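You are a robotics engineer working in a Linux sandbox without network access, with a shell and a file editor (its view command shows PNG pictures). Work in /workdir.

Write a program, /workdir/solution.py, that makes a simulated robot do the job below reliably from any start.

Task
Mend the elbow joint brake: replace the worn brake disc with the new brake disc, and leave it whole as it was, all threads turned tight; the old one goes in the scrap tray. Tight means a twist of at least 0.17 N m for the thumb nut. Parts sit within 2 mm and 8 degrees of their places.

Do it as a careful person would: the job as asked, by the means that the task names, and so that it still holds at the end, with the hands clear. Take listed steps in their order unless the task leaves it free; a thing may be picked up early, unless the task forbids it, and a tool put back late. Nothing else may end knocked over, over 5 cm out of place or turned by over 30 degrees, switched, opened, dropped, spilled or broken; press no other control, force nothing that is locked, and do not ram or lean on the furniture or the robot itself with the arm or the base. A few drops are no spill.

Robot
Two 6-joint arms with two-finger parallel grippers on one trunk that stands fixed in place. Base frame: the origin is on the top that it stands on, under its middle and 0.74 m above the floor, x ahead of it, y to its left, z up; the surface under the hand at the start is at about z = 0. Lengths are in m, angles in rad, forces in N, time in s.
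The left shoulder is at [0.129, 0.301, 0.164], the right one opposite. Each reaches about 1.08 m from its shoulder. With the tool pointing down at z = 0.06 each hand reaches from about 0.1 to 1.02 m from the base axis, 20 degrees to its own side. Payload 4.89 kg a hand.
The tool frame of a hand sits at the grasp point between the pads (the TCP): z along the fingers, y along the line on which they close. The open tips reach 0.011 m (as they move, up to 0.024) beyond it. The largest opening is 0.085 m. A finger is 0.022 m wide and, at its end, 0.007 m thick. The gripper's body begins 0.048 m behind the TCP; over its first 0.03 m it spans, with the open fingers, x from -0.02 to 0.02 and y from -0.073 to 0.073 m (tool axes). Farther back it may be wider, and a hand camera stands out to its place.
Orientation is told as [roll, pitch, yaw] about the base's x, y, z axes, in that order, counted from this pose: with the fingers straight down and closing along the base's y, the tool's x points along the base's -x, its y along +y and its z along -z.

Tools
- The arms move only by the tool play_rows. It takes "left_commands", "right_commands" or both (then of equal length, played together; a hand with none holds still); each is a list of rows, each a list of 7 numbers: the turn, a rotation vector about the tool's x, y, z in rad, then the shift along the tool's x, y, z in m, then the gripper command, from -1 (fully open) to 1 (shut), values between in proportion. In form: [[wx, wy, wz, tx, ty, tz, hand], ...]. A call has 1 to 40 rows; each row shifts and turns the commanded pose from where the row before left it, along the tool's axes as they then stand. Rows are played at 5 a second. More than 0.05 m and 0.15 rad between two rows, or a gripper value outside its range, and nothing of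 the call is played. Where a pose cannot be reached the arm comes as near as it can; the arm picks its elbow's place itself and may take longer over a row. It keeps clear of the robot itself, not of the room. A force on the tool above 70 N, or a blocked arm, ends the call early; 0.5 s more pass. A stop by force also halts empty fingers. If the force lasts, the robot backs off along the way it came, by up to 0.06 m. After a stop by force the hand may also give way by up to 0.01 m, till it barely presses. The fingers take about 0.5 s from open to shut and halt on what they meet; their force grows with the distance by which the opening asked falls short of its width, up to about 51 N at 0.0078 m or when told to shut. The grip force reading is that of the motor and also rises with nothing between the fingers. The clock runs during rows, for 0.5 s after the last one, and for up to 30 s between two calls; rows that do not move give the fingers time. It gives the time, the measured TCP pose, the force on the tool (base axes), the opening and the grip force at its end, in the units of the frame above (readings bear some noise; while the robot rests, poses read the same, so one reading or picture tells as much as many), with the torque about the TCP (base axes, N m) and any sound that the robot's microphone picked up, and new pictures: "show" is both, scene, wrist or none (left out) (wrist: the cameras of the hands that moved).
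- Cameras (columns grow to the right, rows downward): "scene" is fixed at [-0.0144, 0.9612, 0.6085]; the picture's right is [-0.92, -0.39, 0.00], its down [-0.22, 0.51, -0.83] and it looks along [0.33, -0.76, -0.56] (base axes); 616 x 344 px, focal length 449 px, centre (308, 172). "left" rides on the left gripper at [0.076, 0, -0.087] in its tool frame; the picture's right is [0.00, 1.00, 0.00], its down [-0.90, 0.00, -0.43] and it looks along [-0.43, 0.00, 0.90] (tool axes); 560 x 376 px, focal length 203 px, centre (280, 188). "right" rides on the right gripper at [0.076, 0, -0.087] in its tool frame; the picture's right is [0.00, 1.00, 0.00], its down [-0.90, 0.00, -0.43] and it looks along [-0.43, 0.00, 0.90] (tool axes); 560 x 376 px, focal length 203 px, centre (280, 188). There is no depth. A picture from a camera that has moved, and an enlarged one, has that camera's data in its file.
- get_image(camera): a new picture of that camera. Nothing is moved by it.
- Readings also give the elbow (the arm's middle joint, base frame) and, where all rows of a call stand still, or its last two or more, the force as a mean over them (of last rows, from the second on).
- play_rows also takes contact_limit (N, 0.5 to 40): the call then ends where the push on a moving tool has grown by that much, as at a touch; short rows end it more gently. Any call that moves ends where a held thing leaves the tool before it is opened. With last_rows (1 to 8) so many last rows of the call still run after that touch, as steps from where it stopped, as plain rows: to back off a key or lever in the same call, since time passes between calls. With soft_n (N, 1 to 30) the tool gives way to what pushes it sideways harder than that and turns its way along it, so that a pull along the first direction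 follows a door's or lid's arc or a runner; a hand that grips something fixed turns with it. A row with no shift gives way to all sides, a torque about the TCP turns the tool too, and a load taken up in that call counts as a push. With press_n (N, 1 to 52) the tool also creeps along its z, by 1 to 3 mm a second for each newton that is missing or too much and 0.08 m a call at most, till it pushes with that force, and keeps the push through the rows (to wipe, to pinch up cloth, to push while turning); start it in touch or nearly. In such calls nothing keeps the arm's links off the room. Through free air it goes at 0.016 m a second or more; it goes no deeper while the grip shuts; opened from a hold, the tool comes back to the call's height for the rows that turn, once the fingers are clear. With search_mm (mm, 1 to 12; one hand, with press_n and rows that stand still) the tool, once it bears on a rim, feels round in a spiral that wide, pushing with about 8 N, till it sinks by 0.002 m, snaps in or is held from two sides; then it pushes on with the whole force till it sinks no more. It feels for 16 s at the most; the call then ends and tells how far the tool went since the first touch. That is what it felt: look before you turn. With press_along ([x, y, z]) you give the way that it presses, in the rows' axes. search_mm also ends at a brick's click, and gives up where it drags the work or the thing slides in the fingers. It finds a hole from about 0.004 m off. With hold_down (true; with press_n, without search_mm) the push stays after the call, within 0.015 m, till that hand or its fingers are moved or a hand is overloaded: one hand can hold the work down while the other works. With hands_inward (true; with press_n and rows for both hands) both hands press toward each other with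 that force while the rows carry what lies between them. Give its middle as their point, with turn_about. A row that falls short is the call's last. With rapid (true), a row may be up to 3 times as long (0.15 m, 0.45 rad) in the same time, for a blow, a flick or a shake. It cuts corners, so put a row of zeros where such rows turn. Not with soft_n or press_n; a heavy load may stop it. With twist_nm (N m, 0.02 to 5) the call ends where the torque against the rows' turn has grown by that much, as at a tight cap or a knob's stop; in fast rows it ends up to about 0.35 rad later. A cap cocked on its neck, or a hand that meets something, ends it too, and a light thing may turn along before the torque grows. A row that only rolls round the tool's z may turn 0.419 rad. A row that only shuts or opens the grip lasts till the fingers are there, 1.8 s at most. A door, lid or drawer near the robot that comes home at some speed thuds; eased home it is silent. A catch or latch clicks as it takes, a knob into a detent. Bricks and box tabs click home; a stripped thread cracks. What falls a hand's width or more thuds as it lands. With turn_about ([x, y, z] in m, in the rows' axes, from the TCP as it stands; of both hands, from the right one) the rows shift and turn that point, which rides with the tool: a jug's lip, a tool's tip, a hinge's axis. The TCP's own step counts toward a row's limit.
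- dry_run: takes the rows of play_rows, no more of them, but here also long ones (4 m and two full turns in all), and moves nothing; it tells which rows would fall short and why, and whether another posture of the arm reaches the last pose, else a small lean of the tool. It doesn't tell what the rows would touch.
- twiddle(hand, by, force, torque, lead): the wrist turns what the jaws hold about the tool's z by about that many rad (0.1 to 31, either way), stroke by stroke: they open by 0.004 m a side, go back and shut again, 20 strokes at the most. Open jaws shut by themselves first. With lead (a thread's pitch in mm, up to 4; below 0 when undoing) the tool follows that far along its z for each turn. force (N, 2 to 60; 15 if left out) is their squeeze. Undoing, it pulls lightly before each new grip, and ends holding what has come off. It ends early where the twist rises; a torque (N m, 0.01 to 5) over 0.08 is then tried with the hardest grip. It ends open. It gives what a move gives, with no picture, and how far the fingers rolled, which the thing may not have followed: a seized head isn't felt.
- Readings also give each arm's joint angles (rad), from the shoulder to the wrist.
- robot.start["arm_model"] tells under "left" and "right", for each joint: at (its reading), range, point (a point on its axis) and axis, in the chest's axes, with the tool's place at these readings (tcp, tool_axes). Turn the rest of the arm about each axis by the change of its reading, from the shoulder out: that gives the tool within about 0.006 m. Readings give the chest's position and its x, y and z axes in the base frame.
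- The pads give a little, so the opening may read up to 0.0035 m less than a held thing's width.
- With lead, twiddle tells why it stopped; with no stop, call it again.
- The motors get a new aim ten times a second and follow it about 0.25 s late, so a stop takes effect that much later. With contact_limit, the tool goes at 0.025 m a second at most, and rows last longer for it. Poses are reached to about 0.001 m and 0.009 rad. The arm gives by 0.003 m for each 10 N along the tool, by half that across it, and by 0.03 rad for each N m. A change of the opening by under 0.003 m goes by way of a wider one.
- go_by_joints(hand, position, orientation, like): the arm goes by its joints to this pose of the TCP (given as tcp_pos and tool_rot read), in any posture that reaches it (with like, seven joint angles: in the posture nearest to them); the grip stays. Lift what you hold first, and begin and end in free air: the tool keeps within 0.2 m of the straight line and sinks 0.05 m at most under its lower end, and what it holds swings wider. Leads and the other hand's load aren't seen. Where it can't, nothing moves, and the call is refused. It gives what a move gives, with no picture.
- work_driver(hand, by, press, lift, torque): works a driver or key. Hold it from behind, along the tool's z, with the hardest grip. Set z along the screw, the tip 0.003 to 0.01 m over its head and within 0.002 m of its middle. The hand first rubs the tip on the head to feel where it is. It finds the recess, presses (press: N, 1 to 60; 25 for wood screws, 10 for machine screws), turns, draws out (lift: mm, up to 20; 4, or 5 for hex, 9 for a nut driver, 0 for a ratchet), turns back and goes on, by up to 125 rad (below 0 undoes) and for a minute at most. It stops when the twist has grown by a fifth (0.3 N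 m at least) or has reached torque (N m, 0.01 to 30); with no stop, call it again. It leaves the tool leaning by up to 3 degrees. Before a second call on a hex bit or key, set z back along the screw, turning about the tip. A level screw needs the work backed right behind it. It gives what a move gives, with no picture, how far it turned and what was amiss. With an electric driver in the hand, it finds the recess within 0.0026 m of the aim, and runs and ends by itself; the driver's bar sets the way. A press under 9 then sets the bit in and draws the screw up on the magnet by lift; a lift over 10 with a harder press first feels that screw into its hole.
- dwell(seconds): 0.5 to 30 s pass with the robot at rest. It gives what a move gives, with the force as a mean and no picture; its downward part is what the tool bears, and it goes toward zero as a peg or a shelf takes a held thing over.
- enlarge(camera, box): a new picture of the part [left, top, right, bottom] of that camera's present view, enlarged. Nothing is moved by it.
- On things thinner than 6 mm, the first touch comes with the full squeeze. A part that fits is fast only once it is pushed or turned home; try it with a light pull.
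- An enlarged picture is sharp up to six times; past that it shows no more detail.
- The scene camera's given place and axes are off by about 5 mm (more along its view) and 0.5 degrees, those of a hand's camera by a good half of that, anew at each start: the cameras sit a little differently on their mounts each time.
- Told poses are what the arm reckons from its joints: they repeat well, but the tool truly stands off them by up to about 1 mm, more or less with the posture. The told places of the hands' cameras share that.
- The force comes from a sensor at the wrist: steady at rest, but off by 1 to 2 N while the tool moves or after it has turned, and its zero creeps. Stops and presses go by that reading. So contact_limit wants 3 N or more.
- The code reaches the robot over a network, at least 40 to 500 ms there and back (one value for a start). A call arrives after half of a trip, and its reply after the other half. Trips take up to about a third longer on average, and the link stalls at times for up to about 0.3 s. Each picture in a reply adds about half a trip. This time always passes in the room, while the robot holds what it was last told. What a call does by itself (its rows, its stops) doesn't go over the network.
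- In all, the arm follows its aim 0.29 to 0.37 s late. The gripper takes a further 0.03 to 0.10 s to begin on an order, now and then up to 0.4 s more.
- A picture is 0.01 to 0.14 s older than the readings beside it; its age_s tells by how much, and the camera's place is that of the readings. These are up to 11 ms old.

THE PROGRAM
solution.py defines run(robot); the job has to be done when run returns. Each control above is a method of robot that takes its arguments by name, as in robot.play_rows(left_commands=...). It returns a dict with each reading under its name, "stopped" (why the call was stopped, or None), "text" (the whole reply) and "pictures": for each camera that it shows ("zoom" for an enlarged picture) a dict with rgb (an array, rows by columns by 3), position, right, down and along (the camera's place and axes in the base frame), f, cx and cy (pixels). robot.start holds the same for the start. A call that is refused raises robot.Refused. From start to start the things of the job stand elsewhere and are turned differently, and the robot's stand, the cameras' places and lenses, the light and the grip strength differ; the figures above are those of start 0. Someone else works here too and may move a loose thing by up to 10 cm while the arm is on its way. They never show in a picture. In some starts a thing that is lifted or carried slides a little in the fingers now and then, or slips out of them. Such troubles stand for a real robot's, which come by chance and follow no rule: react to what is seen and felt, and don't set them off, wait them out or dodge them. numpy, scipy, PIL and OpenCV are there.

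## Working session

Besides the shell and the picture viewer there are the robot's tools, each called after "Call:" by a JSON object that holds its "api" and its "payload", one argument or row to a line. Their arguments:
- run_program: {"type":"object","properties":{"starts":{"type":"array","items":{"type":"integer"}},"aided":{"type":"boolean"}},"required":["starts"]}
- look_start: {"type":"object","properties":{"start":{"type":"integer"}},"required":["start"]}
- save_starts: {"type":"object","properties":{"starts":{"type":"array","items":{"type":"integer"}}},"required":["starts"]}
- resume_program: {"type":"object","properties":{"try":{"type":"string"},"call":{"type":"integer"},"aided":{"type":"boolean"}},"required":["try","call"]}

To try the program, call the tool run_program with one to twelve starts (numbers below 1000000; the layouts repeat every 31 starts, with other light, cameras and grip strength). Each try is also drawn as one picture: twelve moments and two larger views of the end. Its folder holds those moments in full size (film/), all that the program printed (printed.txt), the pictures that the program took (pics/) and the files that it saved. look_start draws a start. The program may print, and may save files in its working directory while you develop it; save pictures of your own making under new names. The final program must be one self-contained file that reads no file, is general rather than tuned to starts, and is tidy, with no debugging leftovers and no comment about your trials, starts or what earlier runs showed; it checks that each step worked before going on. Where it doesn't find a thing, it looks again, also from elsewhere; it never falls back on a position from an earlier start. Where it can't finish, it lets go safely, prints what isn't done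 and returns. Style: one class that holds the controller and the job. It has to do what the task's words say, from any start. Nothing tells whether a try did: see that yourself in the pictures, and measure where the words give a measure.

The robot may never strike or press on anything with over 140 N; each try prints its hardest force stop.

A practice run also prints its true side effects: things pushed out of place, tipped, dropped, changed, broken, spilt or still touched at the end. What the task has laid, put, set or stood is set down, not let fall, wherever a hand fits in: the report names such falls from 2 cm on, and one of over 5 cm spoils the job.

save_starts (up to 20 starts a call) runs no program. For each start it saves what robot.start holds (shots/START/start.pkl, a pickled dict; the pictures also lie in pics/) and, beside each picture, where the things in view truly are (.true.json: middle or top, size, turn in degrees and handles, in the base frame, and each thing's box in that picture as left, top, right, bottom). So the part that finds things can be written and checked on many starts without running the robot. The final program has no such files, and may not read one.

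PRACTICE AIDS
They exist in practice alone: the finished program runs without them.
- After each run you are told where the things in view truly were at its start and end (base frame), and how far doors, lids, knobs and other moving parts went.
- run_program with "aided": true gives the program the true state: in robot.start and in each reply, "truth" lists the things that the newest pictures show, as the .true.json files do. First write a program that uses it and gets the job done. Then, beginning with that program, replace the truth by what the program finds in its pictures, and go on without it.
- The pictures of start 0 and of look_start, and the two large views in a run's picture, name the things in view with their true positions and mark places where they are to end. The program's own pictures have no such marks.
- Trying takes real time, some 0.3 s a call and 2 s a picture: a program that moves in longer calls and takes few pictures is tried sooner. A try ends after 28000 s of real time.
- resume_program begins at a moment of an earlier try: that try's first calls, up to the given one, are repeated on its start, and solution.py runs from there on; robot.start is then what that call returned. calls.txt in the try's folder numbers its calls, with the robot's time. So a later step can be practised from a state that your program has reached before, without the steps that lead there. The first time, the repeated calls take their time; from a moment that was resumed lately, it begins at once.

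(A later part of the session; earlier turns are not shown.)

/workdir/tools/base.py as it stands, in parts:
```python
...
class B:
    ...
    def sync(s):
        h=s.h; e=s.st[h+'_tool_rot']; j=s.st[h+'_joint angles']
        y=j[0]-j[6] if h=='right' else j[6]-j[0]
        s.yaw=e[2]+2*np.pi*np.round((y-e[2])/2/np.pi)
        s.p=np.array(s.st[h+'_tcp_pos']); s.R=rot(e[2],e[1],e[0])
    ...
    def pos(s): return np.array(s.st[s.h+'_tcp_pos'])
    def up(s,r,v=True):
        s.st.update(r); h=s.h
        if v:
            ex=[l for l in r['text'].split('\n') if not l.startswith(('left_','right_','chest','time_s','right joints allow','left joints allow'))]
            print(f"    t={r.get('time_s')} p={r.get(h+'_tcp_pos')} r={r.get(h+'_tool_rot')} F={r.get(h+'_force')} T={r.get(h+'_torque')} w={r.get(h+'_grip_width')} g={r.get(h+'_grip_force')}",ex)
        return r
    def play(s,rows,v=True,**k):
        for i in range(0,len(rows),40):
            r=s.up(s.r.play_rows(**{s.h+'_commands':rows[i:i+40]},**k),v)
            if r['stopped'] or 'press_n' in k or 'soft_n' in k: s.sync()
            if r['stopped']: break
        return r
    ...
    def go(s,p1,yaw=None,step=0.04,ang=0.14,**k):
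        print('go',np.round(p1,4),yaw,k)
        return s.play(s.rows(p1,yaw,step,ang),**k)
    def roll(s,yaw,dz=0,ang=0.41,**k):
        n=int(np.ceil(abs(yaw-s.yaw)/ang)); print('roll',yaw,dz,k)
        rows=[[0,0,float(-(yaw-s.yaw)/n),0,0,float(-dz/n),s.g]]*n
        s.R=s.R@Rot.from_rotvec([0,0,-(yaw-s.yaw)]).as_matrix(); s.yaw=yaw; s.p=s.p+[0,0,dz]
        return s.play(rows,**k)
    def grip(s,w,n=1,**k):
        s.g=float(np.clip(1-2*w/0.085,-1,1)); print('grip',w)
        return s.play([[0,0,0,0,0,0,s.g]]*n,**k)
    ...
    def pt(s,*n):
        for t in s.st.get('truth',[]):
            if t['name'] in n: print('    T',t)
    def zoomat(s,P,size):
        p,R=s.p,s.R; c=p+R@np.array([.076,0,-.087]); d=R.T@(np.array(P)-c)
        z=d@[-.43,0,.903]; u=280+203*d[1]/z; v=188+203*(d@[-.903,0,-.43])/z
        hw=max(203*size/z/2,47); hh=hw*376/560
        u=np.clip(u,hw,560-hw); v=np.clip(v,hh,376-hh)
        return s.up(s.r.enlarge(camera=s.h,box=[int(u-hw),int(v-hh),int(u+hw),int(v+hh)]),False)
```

View /workdir/v/a.png

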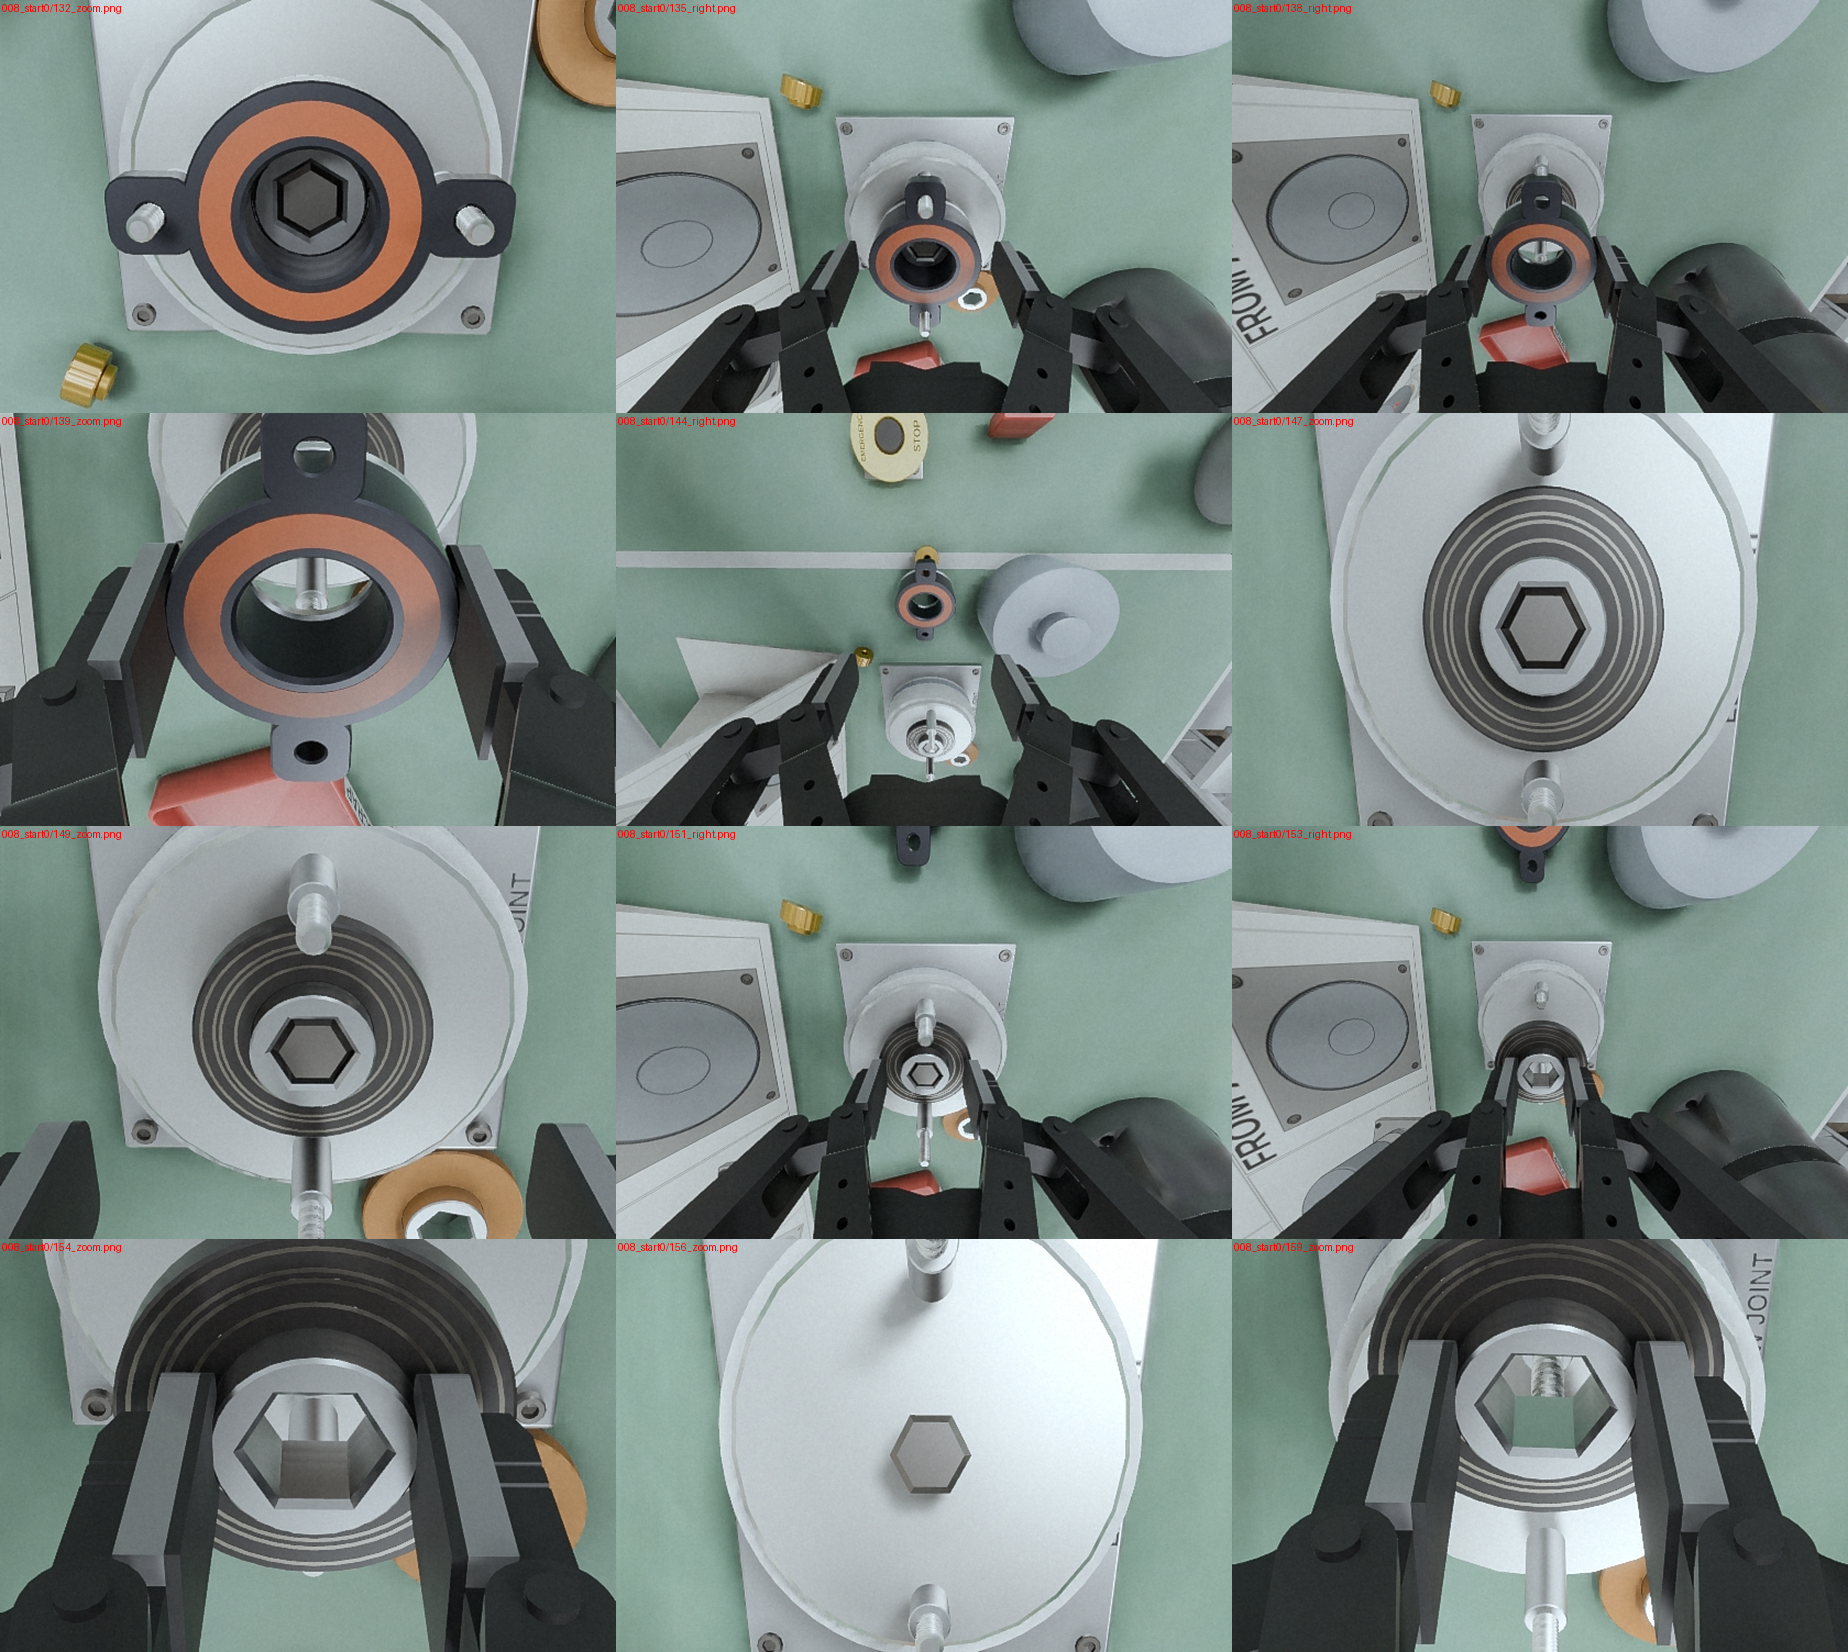

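```bash
cd /workdir; grep -n "201.1\|198.4" runs/008_start0/calls.txt; cat tools/base.py > solution.py; cat >> solution.py <<'EOF'
def run(robot):
    b=B(robot); C=np.array([.273,.275,0])
    b.grip(0)
    b.zoomat(b.p+[0,0,-.015],.05)
    spot=[.37,.13]
    b.go([*spot,.14],show='wrist');b.pt('thumb nut'); b.go([*spot,.04]); b.go([*spot,.02],contact_limit=4); b.grip(.04); b.go([*spot,.14],show='wrist'); b.pt('thumb nut')
    b.grip(.075)
    b.go(C+[0,0,.13],np.pi/2); b.go(C+[0,0,.085],contact_limit=5); b.grip(0)
    b.go(C+[0,0,.13],step=.005)
    M=[.15,.25]
    b.go([*M,.13],show='wrist'); b.go([*M,.04]); b.go([*M,.02],contact_limit=4); b.grip(.075); b.go([*M,.14],show='wrist'); b.pt('brake magnet','thumb nut')
    b.go(C+[0,0.0,.12])
    b.grip(.045); b.go(C+[0,0,.0835],contact_limit=5); b.grip(0)
    b.go(C+[0,0,.105],step=.005,show='wrist'); b.pt('worn brake disc')
EOF
```

```text
95:95 198.4 s play_rows
96:96 201.1 s play_rows
```

Call:
{"api": "resume_program", "payload": {
  "try": "008_start0",
  "call": 96,
  "aided": true
}}

```text
start 0: the program ran to its end; ended at 239 s after 22 calls; force stops 0; side effects: br worn is still touched; picture: runs/009_start0/film.png
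truly, at the start (base frame, m): new brake disc middle [0.227, 0.371, 0.008], turned 138.0 degrees; joint cover middle [0.273, 0.275, 0.083], turned -90.0 degrees; scrap top [0.292, 0.519, 0.004], turned -69.0 degrees; leaflet middle [0.499, 0.394, 0.133], turned -97.0 degrees; legend plate middle [0.308, -0.01, 0.018], turned -90.0 degrees; red contact block middle [0.213, -0.02, 0.022], turned -90.0 degrees; cable gland middle [0.306, -0.102, 0.01], turned -75.0 degrees; green contact block middle [0.213, -0.065, 0.022], turned -90.0 degrees; red contact block middle [0.213, -0.11, 0.022], turned -90.0 degrees; scrap tray middle [0.292, 0.519, 0.011], turned -69.0 degrees; leaflet middle [0.572, -0.265, 0.133], turned -90.0 degrees
truly, at the end (base frame, m): new brake disc middle [0.227, 0.371, 0.008], turned 138.0 degrees; brake magnet middle [0.15, 0.25, 0.012], turned -90.0 degrees; thumb nut middle [0.369, 0.13, 0.008], turned -156.0 degrees; thumb nut middle [0.331, 0.131, 0.008], turned -156.0 degrees; joint cover middle [0.171, 0.13, 0.039], turned -90.0 degrees; worn brake disc middle [0.273, 0.275, 0.079], turned -90.0 degrees; scrap top [0.292, 0.519, 0.004], turned -69.0 degrees; leaflet middle [0.499, 0.394, 0.133], turned -97.0 degrees; scrap tray middle [0.292, 0.519, 0.011], turned -69.0 degrees
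, 0.1] T=[0.01, -0.05, 0.01] w=0.0576 g=50.9 []
go [0.273 0.275 0.13 ] None {}
    t=223.5 p=[0.273, 0.2739, 0.1311] r=[0.007, -0.003, 1.573] F=[-0.5, -0.3, -4.1] T=[0.04, -0.06, -0.02] w=0.0576 g=50.5 []
go [0.15 0.25 0.13] None {'show': 'wrist'}
    t=225.1 p=[0.1496, 0.2488, 0.1309] r=[0.005, -0.004, 1.573] F=[-0.6, -0.4, -3.8] T=[0.04, -0.06, -0.01] w=0.0576 g=49.8 []
go [0.15 0.25 0.04] None {}
    t=226.5 p=[0.1501, 0.249, 0.0408] r=[0.0, -0.002, 1.573] F=[-0.4, 0.3, -3.6] T=[-0.05, -0.04, 0.0] w=0.0576 g=50.3 []
go [0.15 0.25 0.02] None {'contact_limit': 4}
    t=228.2 p=[0.1496, 0.249, 0.028] r=[0.0, -0.002, 1.573] F=[0.6, 0.1, -2.8] T=[0.01, 0.06, -0.01] w=0.0576 g=50.6 ["stopped in row 1 (right hand): the force on the tool changed by as much as was asked; the commanded pose now lies on the row's line, as far along as the tool got"]
grip 0.075
    t=229.3 p=[0.1496, 0.249, 0.028] r=[0.0, -0.002, 1.573] F=[0.0, 0.2, 0.1] T=[-0.02, 0.0, -0.02] w=0.0751 g=0.1 []
go [0.15 0.25 0.14] None {'show': 'wrist'}
    t=230.7 p=[0.15, 0.2499, 0.1402] r=[0.0, -0.004, 1.573] F=[-0.1, 0.1, -0.6] T=[0.0, -0.02, -0.01] w=0.0751 g=0.1 []
    T {'name': 'brake magnet', 'centre': [0.15, 0.25, 0.012], 'size': [0.092, 0.058, 0.024], 'yaw': -90.0, 'tilt': 0, 'foot_top_z': [0.0, 0.024]}
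    T {'name': 'thumb nut', 'centre': [0.369, 0.13, 0.008], 'size': [0.023, 0.023, 0.015], 'yaw': -156.0, 'tilt': 0, 'foot_top_z': [0.0, 0.015]}
    T {'name': 'thumb nut', 'centre': [0.331, 0.131, 0.008], 'size': [0.023, 0.023, 0.015], 'yaw': -156.0, 'tilt': 0, 'foot_top_z': [0.0, 0.015]}
go [0.273 0.275 0.12 ] None {}
    t=232.3 p=[0.2736, 0.2751, 0.1197] r=[0.003, -0.002, 1.573] F=[0.2, -0.3, -0.5] T=[0.06, 0.03, -0.01] w=0.0751 g=0.0 []
grip 0.045
    t=233.5 p=[0.2734, 0.2752, 0.1197] r=[0.002, -0.002, 1.573] F=[0.2, -0.5, 0.0] T=[0.08, 0.01, -0.02] w=0.0451 g=0.0 []
go [0.273  0.275  0.0835] None {'contact_limit': 5}
    t=235.7 p=[0.2733, 0.2752, 0.0833] r=[0.002, -0.002, 1.573] F=[-0.3, 0.6, 0.0] T=[-0.09, -0.03, 0.03] w=0.0451 g=0.1 []
grip 0
    t=236.9 p=[0.2731, 0.2752, 0.0833] r=[0.002, -0.002, 1.573] F=[-0.3, 0.4, 0.1] T=[-0.06, -0.04, 0.01] w=0.0281 g=51.4 []
go [0.273 0.275 0.105] None {'show': 'wrist'}
    t=238.7 p=[0.2728, 0.275, 0.105] r=[0.002, -0.002, 1.573] F=[0.9, 0.0, -1.3] T=[0.0, 0.13, -0.01] w=0.0281 g=50.7 []
    T {'name': 'worn brake disc', 'centre': [0.273, 0.275, 0.079], 'size': [0.056, 0.056, 0.016], 'yaw': -90.0, 'tilt': 0, 'foot_top_z': [0.071, 0.088]}
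```

```bash
cd /workdir; cut -c1-330 runs/009_start0/printed.txt; tail -3 runs/009_start0/calls.txt
```

```text
grip 0
    t=204.6 p=[0.2728, 0.311, 0.1458] r=[0.0, -0.005, 0.005] F=[0.4, 0.1, -0.6] T=[-0.01, 0.07, -0.01] w=0.0228 g=48.7 []
go [0.37 0.13 0.14] None {'show': 'wrist'}
    t=206.8 p=[0.3688, 0.1298, 0.1396] r=[-0.003, 0.002, -0.003] F=[0.2, 0.7, -0.9] T=[-0.09, 0.03, -0.01] w=0.0228 g=49.1 []
    T {'name': 'thumb nut', 'centre': [0.37, 0.13, 0.114], 'size': [0.023, 0.023, 0.015], 'yaw': -156.0, 'tilt': 0, 'foot_top_z': [0.106, 0.121]}
    T {'name': 'thumb nut', 'centre': [0.331, 0.131, 0.008], 'size': [0.023, 0.023, 0.015], 'yaw': -156.0, 'tilt': 0, 'foot_top_z': [0.0, 0.015]}
go [0.37 0.13 0.04] None {}
    t=208.3 p=[0.3685, 0.1293, 0.0392] r=[-0.003, 0.002, -0.003] F=[0.7, -0.3, -0.4] T=[0.04, 0.09, 0.0] w=0.0228 g=49.4 []
go [0.37 0.13 0.02] None {'contact_limit': 4}
    t=209.7 p=[0.3684, 0.1296, 0.0333] r=[-0.003, 0.002, -0.003] F=[-0.1, 0.2, 0.6] T=[-0.01, -0.03, 0.0] w=0.0228 g=49.3 ["stopped in row 1 (right hand): the force on the tool changed by as much as was asked; the commanded pose now lies on the row's line, as far along as the tool got"]
grip 0.04
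    t=210.8 p=[0.3684, 0.1296, 0.0332] r=[-0.003, 0.002, -0.003] F=[-0.3, 0.5, -0.1] T=[-0.08, -0.04, 0.0] w=0.04 g=0.0 []
go [0.37 0.13 0.14] None {'show': 'wrist'}
    t=212.2 p=[0.3703, 0.1289, 0.1406] r=[-0.002, 0.002, -0.003] F=[-0.2, 0.4, -0.3] T=[-0.06, -0.02, -0.02] w=0.04 g=0.1 []
    T {'name': 'thumb nut', 'centre': [0.369, 0.13, 0.008], 'size': [0.023, 0.023, 0.015], 'yaw': -156.0, 'tilt': 0, 'foot_top_z': [0.0, 0.015]}
    T {'name': 'thumb nut', 'centre': [0.331, 0.131, 0.008], 'size': [0.023, 0.023, 0.015], 'yaw': -156.0, 'tilt': 0, 'foot_top_z': [0.0, 0.015]}
grip 0.075
    t=213.4 p=[0.3703, 0.1289, 0.1404] r=[0.005, 0.005, -0.003] F=[-0.7, 0.2, -0.1] T=[-0.02, -0.11, -0.01] w=0.0748 g=0.1 []
go [0.273 0.275 0.13 ] 1.5707963267948966 {}
    t=216.6 p=[0.2732, 0.2746, 0.1308] r=[0.005, -0.004, 1.574] F=[0.0, -0.9, 4.5] T=[0.18, -0.2, 0.03] w=0.0748 g=0.1 []
go [0.273 0.275 0.085] None {'contact_limit': 5}
    t=219.2 p=[0.2728, 0.2743, 0.0863] r=[0.005, -0.003, 1.572] F=[-0.1, 0.2, 0.3] T=[-0.05, 0.0, -0.01] w=0.0748 g=0.1 []
grip 0
    t=221.0 p=[0.2726, 0.2742, 0.0865] r=[0.005, -0.003, 1.572] F=[-0.6, 0.5, 0.1] T=[0.01, -0.05, 0.01] w=0.0576 g=50.9 []
go [0.273 0.275 0.13 ] None {}
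    t=223.5 p=[0.273, 0.2739, 0.1311] r=[0.007, -0.003, 1.573] F=[-0.5, -0.3, -4.1] T=[0.04, -0.06, -0.02] w=0.0576 g=50.5 []
go [0.15 0.25 0.13] None {'show': 'wrist'}
    t=225.1 p=[0.1496, 0.2488, 0.1309] r=[0.005, -0.004, 1.573] F=[-0.6, -0.4, -3.8] T=[0.04, -0.06, -0.01] w=0.0576 g=49.8 []
go [0.15 0.25 0.04] None {}
    t=226.5 p=[0.1501, 0.249, 0.0408] r=[0.0, -0.002, 1.573] F=[-0.4, 0.3, -3.6] T=[-0.05, -0.04, 0.0] w=0.0576 g=50.3 []
go [0.15 0.25 0.02] None {'contact_limit': 4}
    t=228.2 p=[0.1496, 0.249, 0.028] r=[0.0, -0.002, 1.573] F=[0.6, 0.1, -2.8] T=[0.01, 0.06, -0.01] w=0.0576 g=50.6 ["stopped in row 1 (right hand): the force on the tool changed by as much as was asked; the commanded pose now lies on the row's line, as far along as the tool got"]
grip 0.075
    t=229.3 p=[0.1496, 0.249, 0.028] r=[0.0, -0.002, 1.573] F=[0.0, 0.2, 0.1] T=[-0.02, 0.0, -0.02] w=0.0751 g=0.1 []
go [0.15 0.25 0.14] None {'show': 'wrist'}
    t=230.7 p=[0.15, 0.2499, 0.1402] r=[0.0, -0.004, 1.573] F=[-0.1, 0.1, -0.6] T=[0.0, -0.02, -0.01] w=0.0751 g=0.1 []
    T {'name': 'brake magnet', 'centre': [0.15, 0.25, 0.012], 'size': [0.092, 0.058, 0.024], 'yaw': -90.0, 'tilt': 0, 'foot_top_z': [0.0, 0.024]}
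    T {'name': 'thumb nut', 'centre': [0.369, 0.13, 0.008], 'size': [0.023, 0.023, 0.015], 'yaw': -156.0, 'tilt': 0, 'foot_top_z': [0.0, 0.015]}
    T {'name': 'thumb nut', 'centre': [0.331, 0.131, 0.008], 'size': [0.023, 0.023, 0.015], 'yaw': -156.0, 'tilt': 0, 'foot_top_z': [0.0, 0.015]}
go [0.273 0.275 0.12 ] None {}
    t=232.3 p=[0.2736, 0.2751, 0.1197] r=[0.003, -0.002, 1.573] F=[0.2, -0.3, -0.5] T=[0.06, 0.03, -0.01] w=0.0751 g=0.0 []
grip 0.045
    t=233.5 p=[0.2734, 0.2752, 0.1197] r=[0.002, -0.002, 1.573] F=[0.2, -0.5, 0.0] T=[0.08, 0.01, -0.02] w=0.0451 g=0.0 []
go [0.273  0.275  0.0835] None {'contact_limit': 5}
    t=235.7 p=[0.2733, 0.2752, 0.0833] r=[0.002, -0.002, 1.573] F=[-0.3, 0.6, 0.0] T=[-0.09, -0.03, 0.03] w=0.0451 g=0.1 []
grip 0
    t=236.9 p=[0.2731, 0.2752, 0.0833] r=[0.002, -0.002, 1.573] F=[-0.3, 0.4, 0.1] T=[-0.06, -0.04, 0.01] w=0.0281 g=51.4 []
go [0.273 0.275 0.105] None {'show': 'wrist'}
    t=238.7 p=[0.2728, 0.275, 0.105] r=[0.002, -0.002, 1.573] F=[0.9, 0.0, -1.3] T=[0.0, 0.13, -0.01] w=0.0281 g=50.7 []
    T {'name': 'worn brake disc', 'centre': [0.273, 0.275, 0.079], 'size': [0.056, 0.056, 0.016], 'yaw': -90.0, 'tilt': 0, 'foot_top_z': [0.071, 0.088]}
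116 235.7 s play_rows
117 236.9 s play_rows
118 238.7 s play_rows
```

```bash
cd /workdir; cat tools/base.py > solution.py; cat >> solution.py <<'EOF'
def run(robot):
    b=B(robot); C=np.array([.273,.2752,0]); Y=1.573
    import builtins
    for dx,dy,da in [(0,0,0),(.001,0,0),(0,.001,0),(.002,0,0),(0,.002,0),(0,-.003,0),(0,0,3),(0,0,6),(0,0,10),(0,0,20)]:
        print('=====',dx,dy,da)
        b.go(C+[dx,dy,.104],Y+np.radians(da))
        b.go(C+[dx,dy,.081],contact_limit=8)
        if b.pos[2]>.085:
            b.play([[0,0,0,0,0,0,1]]*8,press_n=8)
        if b.pos[2]>.085:
            b.play([[0,0,0,0,0,0,1]]*8,press_n=8,search_mm=4)
        b.go([*b.p[:2],.105],step=.005)
    b.zoomat(b.p+[0,0,-.017],.08); b.pt('worn brake disc')
EOF
```

```text
(no output)
```

Call:
{"api": "resume_program", "payload": {
  "try": "009_start0",
  "call": 118,
  "aided": true
}}

```text
start 0: the program ran to its end; ended at 391 s after 51 calls; force stops 0; side effects: br worn is still touched; picture: runs/010_start0/film.png
truly, at the start (base frame, m): new brake disc middle [0.227, 0.371, 0.008], turned 138.0 degrees; joint cover middle [0.273, 0.275, 0.083], turned -90.0 degrees; scrap top [0.292, 0.519, 0.004], turned -69.0 degrees; leaflet middle [0.499, 0.394, 0.133], turned -97.0 degrees; legend plate middle [0.308, -0.01, 0.018], turned -90.0 degrees; red contact block middle [0.213, -0.02, 0.022], turned -90.0 degrees; cable gland middle [0.306, -0.102, 0.01], turned -75.0 degrees; green contact block middle [0.213, -0.065, 0.022], turned -90.0 degrees; red contact block middle [0.213, -0.11, 0.022], turned -90.0 degrees; scrap tray middle [0.292, 0.519, 0.011], turned -69.0 degrees; leaflet middle [0.572, -0.265, 0.133], turned -90.0 degrees
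truly, at the end (base frame, m): new brake disc middle [0.227, 0.371, 0.008], turned 138.0 degrees; brake magnet middle [0.15, 0.249, 0.012], turned -90.0 degrees; thumb nut middle [0.331, 0.131, 0.008], turned -156.0 degrees; joint cover middle [0.171, 0.13, 0.039], turned -90.0 degrees; worn brake disc middle [0.27, 0.277, 0.076], turned -79.0 degrees; scrap top [0.292, 0.519, 0.004], turned -69.0 degrees; leaflet middle [0.499, 0.394, 0.133], turned -97.0 degrees; scrap tray middle [0.292, 0.519, 0.011], turned -69.0 degrees
sank and bears again, or is held from two sides; the commanded pose is now the measured one']
go [0.2722 0.275  0.105 ] None {}
    t=355.7 p=[0.2719, 0.2752, 0.105] r=[0.0, 0.004, 1.647] F=[0.8, 0.6, -0.3] T=[-0.08, 0.11, 0.0] w=0.0281 g=50.5 []
===== 0 0 10
go [0.273  0.2752 0.104 ] 1.747532925199433 {}
    t=356.7 p=[0.2729, 0.2757, 0.1045] r=[0.0, 0.003, 1.742] F=[0.1, 0.2, -0.3] T=[-0.04, 0.0, 0.0] w=0.0281 g=50.8 []
go [0.273  0.2752 0.081 ] None {'contact_limit': 8}
    t=358.1 p=[0.2729, 0.2761, 0.097] r=[0.0, 0.003, 1.742] F=[-0.2, -0.6, 2.4] T=[0.1, 0.02, 0.0] w=0.0281 g=50.6 ["stopped in row 1 (right hand): the force on the tool changed by as much as was asked; the commanded pose now lies on the row's line, as far along as the tool got"]
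    t=360.5 p=[0.273, 0.2759, 0.097] r=[0.0, -0.002, 1.742] F=[-1.9, 1.6, 7.2] T=[0.08, 0.03, -0.03] w=0.0281 g=51.0 []
    t=365.7 p=[0.2719, 0.2759, 0.0972] r=[-0.014, 0.005, 1.738] F=[-0.1, 3.5, 1.3] T=[0.07, 0.06, -0.01] w=0.0281 g=50.7 ['the right tool went since the first touch: [-0.0009, 0.0, 0.0003]', 'stopped in row 8 (right hand): it sank and bears again, or is held from two sides; the commanded pose is now the measured one']
go [0.2719 0.2759 0.105 ] None {}
    t=366.9 p=[0.2727, 0.2753, 0.1044] r=[0.002, 0.007, 1.738] F=[-0.4, -0.4, 0.1] T=[0.06, -0.05, 0.01] w=0.0281 g=50.7 []
===== 0 0 20
go [0.273  0.2752 0.104 ] 1.922065850398866 {}
    t=368.1 p=[0.2738, 0.2745, 0.1035] r=[0.004, 0.007, 1.923] F=[-0.4, 0.3, 0.7] T=[-0.03, -0.05, 0.0] w=0.0281 g=50.6 []
go [0.273  0.2752 0.081 ] None {'contact_limit': 8}
    t=369.7 p=[0.273, 0.2753, 0.0982] r=[0.002, -0.003, 1.924] F=[-0.5, 0.8, -0.4] T=[0.08, -0.01, 0.01] w=0.0281 g=50.9 ["stopped in row 1 (right hand): the force on the tool changed by as much as was asked; the commanded pose now lies on the row's line, as far along as the tool got"]
    t=372.0 p=[0.2729, 0.2757, 0.0971] r=[0.002, 0.0, 1.924] F=[-2.1, 1.4, 8.0] T=[0.11, 0.15, 0.0] w=0.0281 g=50.7 []
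    t=389.0 p=[0.2713, 0.28, 0.0946] r=[-0.007, 0.005, 1.855] F=[3.7, 1.1, 7.0] T=[0.03, -0.11, 0.01] w=0.0276 g=50.8 ['the right tool went since the first touch: [-0.0014, 0.0043, -0.0025]']
go [0.2713 0.28   0.105 ] None {}
    t=390.4 p=[0.2694, 0.2789, 0.1015] r=[0.012, -0.002, 1.854] F=[0.0, 0.1, -1.2] T=[-0.01, 0.0, -0.01] w=0.0276 g=51.2 []
    T {'name': 'worn brake disc', 'centre': [0.27, 0.277, 0.076], 'size': [0.056, 0.056, 0.016], 'yaw': -79.0, 'tilt': 16, 'foot_top_z': [0.06, 0.092]}
```

```bash
cd /workdir; cut -c1-400 runs/010_start0/printed.txt | grep -v ^go | sed 's/the force on the tool changed.*/contact/'
```

```text
===== 0 0 0
    t=239.9 p=[0.2732, 0.2752, 0.1031] r=[0.002, -0.002, 1.573] F=[-0.3, 0.4, -0.2] T=[-0.06, -0.05, 0.0] w=0.0281 g=51.0 []
    t=241.8 p=[0.2734, 0.2753, 0.086] r=[0.004, -0.002, 1.573] F=[0.1, 0.5, 0.0] T=[-0.1, 0.05, 0.0] w=0.0281 g=51.1 ["stopped in row 1 (right hand): contact
    t=244.2 p=[0.2734, 0.2754, 0.0859] r=[0.004, -0.002, 1.573] F=[-1.2, -2.0, 7.9] T=[-0.12, 0.04, 0.0] w=0.0281 g=50.6 []
    t=249.5 p=[0.2727, 0.2757, 0.0862] r=[-0.002, 0.003, 1.573] F=[1.4, 0.3, -0.9] T=[-0.06, 0.06, 0.0] w=0.0281 g=51.6 ['the right tool went since the first touch: [-0.0007, 0.0003, 0.0001]', 'stopped in row 8 (right hand): it sank and bears again, or is held from two sides; the commanded pose is now the measured one']
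    t=251.1 p=[0.2724, 0.2753, 0.1047] r=[-0.002, 0.003, 1.573] F=[-0.1, -0.3, -1.6] T=[0.04, -0.01, -0.01] w=0.0281 g=50.7 []
===== 0.001 0 0
    t=252.1 p=[0.2736, 0.2748, 0.1041] r=[-0.002, 0.003, 1.573] F=[0.1, -0.6, -1.4] T=[0.08, 0.01, -0.01] w=0.0281 g=50.7 []
    t=254.0 p=[0.2731, 0.2754, 0.086] r=[0.0, 0.003, 1.573] F=[-0.7, 0.8, 1.4] T=[-0.14, 0.02, 0.0] w=0.0281 g=50.7 ["stopped in row 1 (right hand): contact
    t=256.3 p=[0.2731, 0.2754, 0.086] r=[0.0, 0.003, 1.573] F=[-1.0, -1.0, 7.0] T=[-0.15, 0.06, 0.0] w=0.0281 g=51.0 []
    t=260.8 p=[0.2729, 0.2748, 0.0859] r=[-0.002, -0.011, 1.572] F=[0.5, 1.8, 1.0] T=[-0.06, 0.05, 0.01] w=0.0281 g=50.8 ['the right tool went since the first touch: [-0.0003, -0.0006, 0.0]', 'stopped in row 8 (right hand): it sank and bears again, or is held from two sides; the commanded pose is now the measured one']
    t=262.4 p=[0.2729, 0.2751, 0.1053] r=[0.004, 0.002, 1.573] F=[0.4, 0.1, -0.1] T=[-0.01, 0.08, -0.01] w=0.0281 g=50.8 []
===== 0 0.001 0
    t=263.4 p=[0.2734, 0.2763, 0.104] r=[0.004, 0.002, 1.573] F=[0.4, 0.5, -0.3] T=[-0.07, 0.07, -0.01] w=0.0281 g=50.6 []
    t=265.2 p=[0.2731, 0.2757, 0.086] r=[0.002, 0.002, 1.573] F=[-0.4, 0.0, 0.5] T=[-0.06, -0.06, 0.02] w=0.0281 g=50.7 ["stopped in row 1 (right hand): contact
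    t=267.6 p=[0.273, 0.2757, 0.0859] r=[0.0, 0.002, 1.573] F=[-1.7, -2.0, 6.5] T=[-0.08, -0.06, 0.01] w=0.0281 g=51.1 []
    t=271.6 p=[0.273, 0.2749, 0.0861] r=[0.0, -0.009, 1.572] F=[-0.1, 1.4, 0.7] T=[-0.03, -0.04, 0.0] w=0.0281 g=50.0 ['the right tool went since the first touch: [-0.0001, -0.0009, 0.0]', 'stopped in row 8 (right hand): it sank and bears again, or is held from two sides; the commanded pose is now the measured one']
    t=273.1 p=[0.273, 0.275, 0.105] r=[-0.003, -0.002, 1.573] F=[-0.1, 0.0, -0.7] T=[0.0, -0.02, 0.0] w=0.0281 g=50.9 []
===== 0.002 0 0
    t=274.1 p=[0.2751, 0.275, 0.1037] r=[-0.003, -0.002, 1.573] F=[-0.1, 0.0, -0.6] T=[0.0, -0.03, 0.0] w=0.0281 g=51.1 []
    t=275.5 p=[0.274, 0.2755, 0.0982] r=[0.002, -0.003, 1.573] F=[-1.0, 0.0, -0.5] T=[-0.01, 0.0, -0.02] w=0.0281 g=51.0 ["stopped in row 1 (right hand): contact
    t=277.9 p=[0.2735, 0.2753, 0.0937] r=[0.005, -0.005, 1.574] F=[-4.1, 1.4, 0.7] T=[-0.02, 0.18, -0.02] w=0.0281 g=51.1 []
    t=289.5 p=[0.2727, 0.2758, 0.0861] r=[-0.01, 0.01, 1.581] F=[0.1, -0.7, 0.4] T=[0.0, 0.0, -0.01] w=0.0281 g=51.0 ['the right tool went since the first touch: [-0.0006, 0.0007, -0.0001]', 'stopped in row 8 (right hand): it sank and bears again, or is held from two sides; the commanded pose is now the measured one']
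    t=291.1 p=[0.2724, 0.2763, 0.1047] r=[-0.003, -0.007, 1.582] F=[-0.2, -0.2, -1.0] T=[0.03, -0.02, -0.02] w=0.0281 g=51.0 []
===== 0 0.002 0
    t=292.1 p=[0.273, 0.2776, 0.1034] r=[0.005, -0.002, 1.573] F=[0.0, 0.0, -0.2] T=[0.0, 0.0, -0.02] w=0.0281 g=51.2 []
    t=293.8 p=[0.2726, 0.2759, 0.0874] r=[-0.003, 0.003, 1.571] F=[0.5, -2.8, -1.3] T=[-0.14, 0.03, 0.02] w=0.0281 g=50.4 ["stopped in row 1 (right hand): contact
    t=296.2 p=[0.2729, 0.276, 0.0858] r=[-0.003, 0.002, 1.571] F=[-0.8, -5.6, 7.4] T=[-0.14, 0.02, 0.03] w=0.0281 g=50.2 []
    t=300.5 p=[0.2725, 0.275, 0.0857] r=[-0.004, -0.012, 1.57] F=[-0.6, 1.5, 1.1] T=[-0.03, -0.02, 0.0] w=0.0281 g=50.7 ['the right tool went since the first touch: [-0.0002, -0.001, 0.0]', 'stopped in row 8 (right hand): it sank and bears again, or is held from two sides; the commanded pose is now the measured one']
    t=302.1 p=[0.2728, 0.275, 0.1048] r=[0.002, -0.002, 1.571] F=[0.4, 0.0, -0.9] T=[0.0, 0.05, 0.01] w=0.0281 g=50.7 []
===== 0 -0.003 0
    t=303.0 p=[0.2728, 0.2723, 0.1047] r=[0.002, -0.004, 1.571] F=[-0.5, 2.3, -0.9] T=[-0.08, -0.03, 0.0] w=0.0281 g=51.3 []
    t=304.7 p=[0.2729, 0.2746, 0.0885] r=[0.001, -0.005, 1.573] F=[0.2, 4.7, -1.5] T=[0.15, 0.1, -0.01] w=0.0281 g=50.3 ["stopped in row 1 (right hand): contact
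    t=307.1 p=[0.2728, 0.2746, 0.0862] r=[0.0, -0.012, 1.572] F=[0.0, 8.9, 8.0] T=[0.28, 0.08, 0.02] w=0.0281 g=50.4 []
    t=324.1 p=[0.2729, 0.2765, 0.0852] r=[0.002, 0.033, 1.576] F=[-6.4, -11.5, 12.0] T=[-0.12, -0.05, -0.02] w=0.0281 g=50.4 ['the right tool went since the first touch: [-0.0001, 0.0018, -0.0007]']
    t=325.6 p=[0.2748, 0.2786, 0.1003] r=[0.0, -0.005, 1.576] F=[-1.3, -1.8, 1.0] T=[-0.01, 0.04, 0.0] w=0.0281 g=50.8 []
===== 0 0 3
    t=326.6 p=[0.2742, 0.2772, 0.0995] r=[0.0, -0.005, 1.623] F=[-0.4, -0.7, 0.4] T=[0.03, 0.04, 0.01] w=0.0281 g=50.7 []
    t=327.9 p=[0.2732, 0.2769, 0.0951] r=[0.007, -0.002, 1.622] F=[-2.7, -1.4, -2.2] T=[-0.06, 0.1, -0.03] w=0.0281 g=51.2 ["stopped in row 1 (right hand): contact
    t=330.3 p=[0.2731, 0.2776, 0.0936] r=[0.004, -0.007, 1.618] F=[-7.5, -1.9, 6.4] T=[-0.06, 0.21, -0.11] w=0.0281 g=50.6 []
    t=335.8 p=[0.2719, 0.2753, 0.0858] r=[-0.033, -0.014, 1.628] F=[0.1, -0.5, 0.7] T=[-0.07, 0.07, 0.01] w=0.0281 g=50.6 ['the right tool went since the first touch: [-0.0011, -0.0025, -0.0075]', 'stopped in row 8 (right hand): it sank and bears again, or is held from two sides; the commanded pose is now the measured one']
    t=337.4 p=[0.2718, 0.2749, 0.1052] r=[0.0, -0.001, 1.627] F=[0.3, -0.4, -0.4] T=[0.04, 0.04, 0.01] w=0.0281 g=51.1 []
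===== 0 0 6
    t=338.3 p=[0.2723, 0.2755, 0.1037] r=[0.0, -0.002, 1.676] F=[-0.2, 0.2, -1.2] T=[-0.04, -0.03, 0.01] w=0.0281 g=50.9 []
    t=339.8 p=[0.273, 0.2756, 0.0966] r=[0.0, -0.006, 1.674] F=[-0.1, 0.8, 1.4] T=[-0.04, 0.02, -0.07] w=0.0281 g=50.3 ["stopped in row 1 (right hand): contact
    t=342.3 p=[0.273, 0.2757, 0.0966] r=[-0.002, 0.0, 1.674] F=[-1.7, -0.3, 7.3] T=[-0.07, 0.01, -0.07] w=0.0281 g=51.0 []
    t=354.2 p=[0.2722, 0.275, 0.0855] r=[-0.027, -0.021, 1.65] F=[0.2, 0.8, 1.9] T=[-0.1, 0.14, 0.0] w=0.0281 g=50.6 ['the right tool went since the first touch: [-0.0007, -0.0007, -0.0109]', 'stopped in row 8 (right hand): it sank and bears again, or is held from two sides; the commanded pose is now the measured one']
    t=355.7 p=[0.2719, 0.2752, 0.105] r=[0.0, 0.004, 1.647] F=[0.8, 0.6, -0.3] T=[-0.08, 0.11, 0.0] w=0.0281 g=50.5 []
===== 0 0 10
    t=356.7 p=[0.2729, 0.2757, 0.1045] r=[0.0, 0.003, 1.742] F=[0.1, 0.2, -0.3] T=[-0.04, 0.0, 0.0] w=0.0281 g=50.8 []
    t=358.1 p=[0.2729, 0.2761, 0.097] r=[0.0, 0.003, 1.742] F=[-0.2, -0.6, 2.4] T=[0.1, 0.02, 0.0] w=0.0281 g=50.6 ["stopped in row 1 (right hand): contact
    t=360.5 p=[0.273, 0.2759, 0.097] r=[0.0, -0.002, 1.742] F=[-1.9, 1.6, 7.2] T=[0.08, 0.03, -0.03] w=0.0281 g=51.0 []
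    t=365.7 p=[0.2719, 0.2759, 0.0972] r=[-0.014, 0.005, 1.738] F=[-0.1, 3.5, 1.3] T=[0.07, 0.06, -0.01] w=0.0281 g=50.7 ['the right tool went since the first touch: [-0.0009, 0.0, 0.0003]', 'stopped in row 8 (right hand): it sank and bears again, or is held from two sides; the commanded pose is now the measured one']
    t=366.9 p=[0.2727, 0.2753, 0.1044] r=[0.002, 0.007, 1.738] F=[-0.4, -0.4, 0.1] T=[0.06, -0.05, 0.01] w=0.0281 g=50.7 []
===== 0 0 20
    t=368.1 p=[0.2738, 0.2745, 0.1035] r=[0.004, 0.007, 1.923] F=[-0.4, 0.3, 0.7] T=[-0.03, -0.05, 0.0] w=0.0281 g=50.6 []
    t=369.7 p=[0.273, 0.2753, 0.0982] r=[0.002, -0.003, 1.924] F=[-0.5, 0.8, -0.4] T=[0.08, -0.01, 0.01] w=0.0281 g=50.9 ["stopped in row 1 (right hand): contact
    t=372.0 p=[0.2729, 0.2757, 0.0971] r=[0.002, 0.0, 1.924] F=[-2.1, 1.4, 8.0] T=[0.11, 0.15, 0.0] w=0.0281 g=50.7 []
    t=389.0 p=[0.2713, 0.28, 0.0946] r=[-0.007, 0.005, 1.855] F=[3.7, 1.1, 7.0] T=[0.03, -0.11, 0.01] w=0.0276 g=50.8 ['the right tool went since the first touch: [-0.0014, 0.0043, -0.0025]']
    t=390.4 p=[0.2694, 0.2789, 0.1015] r=[0.012, -0.002, 1.854] F=[0.0, 0.1, -1.2] T=[-0.01, 0.0, -0.01] w=0.0276 g=51.2 []
    T {'name': 'worn brake disc', 'centre': [0.27, 0.277, 0.076], 'size': [0.056, 0.056, 0.016], 'yaw': -79.0, 'tilt': 16, 'foot_top_z': [0.06, 0.092]}
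```

```bash
cd /workdir; cat tools/base.py > solution.py; cat >> solution.py <<'EOF'
def run(robot):
    b=B(robot); C=np.array([.273,.2752,0]); Y=1.573
    b.go(C+[0,0,.081],contact_limit=8,show='wrist'); b.pt('worn brake disc')
    b.grip(.045,show='wrist'); b.pt('worn brake disc')
    b.go(C+[0,0,.14]); b.grip(.075)
    M=[.15,.2495]
    b.go([*M,.14],Y); b.go([*M,.028]); b.grip(0); b.go([*M,.13]); b.go(C+[0,0,.13],show='wrist'); b.pt('brake magnet')
    for dx,dy,da in [(0,0,0),(.001,0,0),(0,.001,0),(0,-.002,0),(0,0,2),(0,0,0)]:
        print('=====',dx,dy,da)
        b.go(C+[dx,dy,.112],Y+np.radians(da))
        b.go(C+[dx,dy,.08],contact_limit=10)
        if b.pos[2]>.088:
            b.play([[0,0,0,0,0,0,1]]*8,press_n=8)
        b.go([*b.p[:2],.112],step=.005)
    b.go(C+[0,0,.08],Y,contact_limit=10)
    b.grip(.075); b.go(C+[0,0,.14],show='wrist'); b.pt('brake magnet','thumb nut')
    b.grip(.04)
    b.go([.331,.131,.14],0); b.go([.331,.131,.028]); b.grip(0);b.go([.331,.131,.14]); 
    N=C+[0,-.036,0]
    b.go(N+[0,0,.125],show='wrist'); b.pt('thumb nut'); b.roll(4.0)
    b.go(N+[0,0,.11],contact_limit=4,show='wrist'); b.pt('thumb nut')
    b.play([[0,0,.41,0,0,0,1]]*14,press_n=4,twist_nm=.1,show='wrist'); b.pt('thumb nut')
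    b.go(b.p+[0,0,.002],show='wrist'); b.pt('thumb nut'); b.go(b.p-[0,0,.002])
    for i in range(7):
        b.grip(.031); b.roll(4.0); b.grip(.019)
        r=b.roll(-1.8,-.00092,twist_nm=.1,show='wrist'); b.pt('thumb nut')
        if r['stopped']: break
    b.up(robot.twiddle(hand='right',by=3,force=30,torque=.25,lead=1.0)); b.sync()
    b.up(robot.get_image(camera='right'));b.pt('thumb nut')
EOF
```

```text
(no output)
```

Call:
{"api": "resume_program", "payload": {
  "try": "009_start0",
  "call": 118,
  "aided": true
}}

```text
start 0: the program ran to its end; ended at 402 s after 77 calls; force stops 0; side effects: none; picture: runs/011_start0/film.png
truly, at the start (base frame, m): new brake disc middle [0.227, 0.371, 0.008], turned 138.0 degrees; joint cover middle [0.273, 0.275, 0.083], turned -90.0 degrees; scrap top [0.292, 0.519, 0.004], turned -69.0 degrees; leaflet middle [0.499, 0.394, 0.133], turned -97.0 degrees; legend plate middle [0.308, -0.01, 0.018], turned -90.0 degrees; red contact block middle [0.213, -0.02, 0.022], turned -90.0 degrees; cable gland middle [0.306, -0.102, 0.01], turned -75.0 degrees; green contact block middle [0.213, -0.065, 0.022], turned -90.0 degrees; red contact block middle [0.213, -0.11, 0.022], turned -90.0 degrees; scrap tray middle [0.292, 0.519, 0.011], turned -69.0 degrees; leaflet middle [0.572, -0.265, 0.133], turned -90.0 degrees
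truly, at the end (base frame, m): new brake disc middle [0.227, 0.371, 0.008], turned 138.0 degrees; brake magnet middle [0.134, 0.225, 0.012], turned -97.0 degrees; thumb nut middle [0.37, 0.129, 0.008], turned -154.0 degrees; thumb nut middle [0.273, 0.239, 0.09], turned 74.0 degrees; joint cover middle [0.171, 0.13, 0.039], turned -90.0 degrees; worn brake disc middle [0.273, 0.275, 0.058], turned -90.0 degrees; scrap top [0.292, 0.519, 0.004], turned -69.0 degrees; legend plate middle [0.308, -0.01, 0.018], turned -90.0 degrees; leaflet middle [0.499, 0.394, 0.133], turned -97.0 degrees; red contact block middle [0.213, -0.02, 0.022], turned -90.0 degrees; scrap tray middle [0.292, 0.519, 0.011], turned -69.0 degrees; green contact block middle [0.213, -0.065, 0.022], turned -90.0 degrees; cable gland middle [0.306, -0.102, 0.01], turned -75.0 degrees; red contact block middle [0.213, -0.11, 0.022], turned -90.0 degrees
], 'yaw': -114.0, 'tilt': 0, 'foot_top_z': [0.083, 0.098]}
grip 0.031
    t=373.4 p=[0.273, 0.2387, 0.1021] r=[-0.002, -0.004, -1.803] F=[0.5, 1.0, -10.3] T=[-0.25, 0.49, -0.09] w=0.0307 g=0.1 []
roll 4.0 0 {}
    t=377.2 p=[0.2726, 0.2389, 0.1017] r=[0.004, 0.0, -2.286] F=[0.8, -0.3, -0.3] T=[0.04, 0.11, 0.0] w=0.0307 g=0.1 []
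grip 0.019
    t=378.4 p=[0.2729, 0.2387, 0.1018] r=[0.004, 0.0, -2.288] F=[1.5, -1.3, 0.2] T=[0.05, 0.03, 0.02] w=0.0228 g=15.5 []
roll -1.8 -0.00092 {'twist_nm': 0.1, 'show': 'wrist'}
    t=382.9 p=[0.2729, 0.2386, 0.1004] r=[-0.002, -0.005, -1.798] F=[-0.1, 1.3, -10.1] T=[-0.27, 0.43, -0.01] w=0.0228 g=15.6 []
    T {'name': 'thumb nut', 'centre': [0.37, 0.129, 0.008], 'size': [0.023, 0.023, 0.015], 'yaw': -154.0, 'tilt': 0, 'foot_top_z': [0.0, 0.015]}
    T {'name': 'thumb nut', 'centre': [0.273, 0.239, 0.09], 'size': [0.023, 0.023, 0.015], 'yaw': 87.0, 'tilt': 0, 'foot_top_z': [0.082, 0.097]}
grip 0.031
    t=384.2 p=[0.2729, 0.2386, 0.1004] r=[-0.002, -0.005, -1.806] F=[0.2, 1.3, -10.4] T=[-0.28, 0.47, -0.09] w=0.0307 g=0.0 []
roll 4.0 0 {}
    t=387.9 p=[0.2724, 0.2391, 0.1] r=[0.002, -0.003, -2.281] F=[0.4, 0.3, 0.2] T=[-0.03, 0.06, 0.0] w=0.0307 g=0.0 []
grip 0.019
    t=389.1 p=[0.2729, 0.2387, 0.1002] r=[0.004, -0.002, -2.283] F=[1.9, -1.6, 0.7] T=[-0.04, -0.04, -0.01] w=0.0228 g=14.7 []
roll -1.8 -0.00092 {'twist_nm': 0.1, 'show': 'wrist'}
    t=390.2 p=[0.2729, 0.2386, 0.1001] r=[0.004, -0.004, -2.558] F=[0.6, -0.5, 0.1] T=[0.06, 0.07, -0.04] w=0.0228 g=18.1 ['stopped in row 3 (right hand): the torque grew by the amount asked; the commanded pose is now the measured one']
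    T {'name': 'thumb nut', 'centre': [0.37, 0.129, 0.008], 'size': [0.023, 0.023, 0.015], 'yaw': -154.0, 'tilt': 0, 'foot_top_z': [0.0, 0.015]}
    T {'name': 'thumb nut', 'centre': [0.273, 0.239, 0.09], 'size': [0.023, 0.023, 0.015], 'yaw': 87.0, 'tilt': 0, 'foot_top_z': [0.082, 0.097]}
    t=401.8 p=[0.2729, 0.2386, 0.1001] r=[0.002, -0.003, -2.755] F=[0.1, -0.2, 0.1] T=[0.04, -0.02, 0.0] w=0.0331 g=0.0 ['fingers rolled: 0.0', 'strokes: 2', 'stopped: the twist at the wrist rose to the torque asked for']
    t=None p=None r=None F=None T=None w=None g=None ['taken']
    T {'name': 'thumb nut', 'centre': [0.37, 0.129, 0.008], 'size': [0.023, 0.023, 0.015], 'yaw': -154.0, 'tilt': 0, 'foot_top_z': [0.0, 0.015]}
    T {'name': 'thumb nut', 'centre': [0.273, 0.239, 0.09], 'size': [0.023, 0.023, 0.015], 'yaw': 74.0, 'tilt': 0, 'foot_top_z': [0.082, 0.097]}
```

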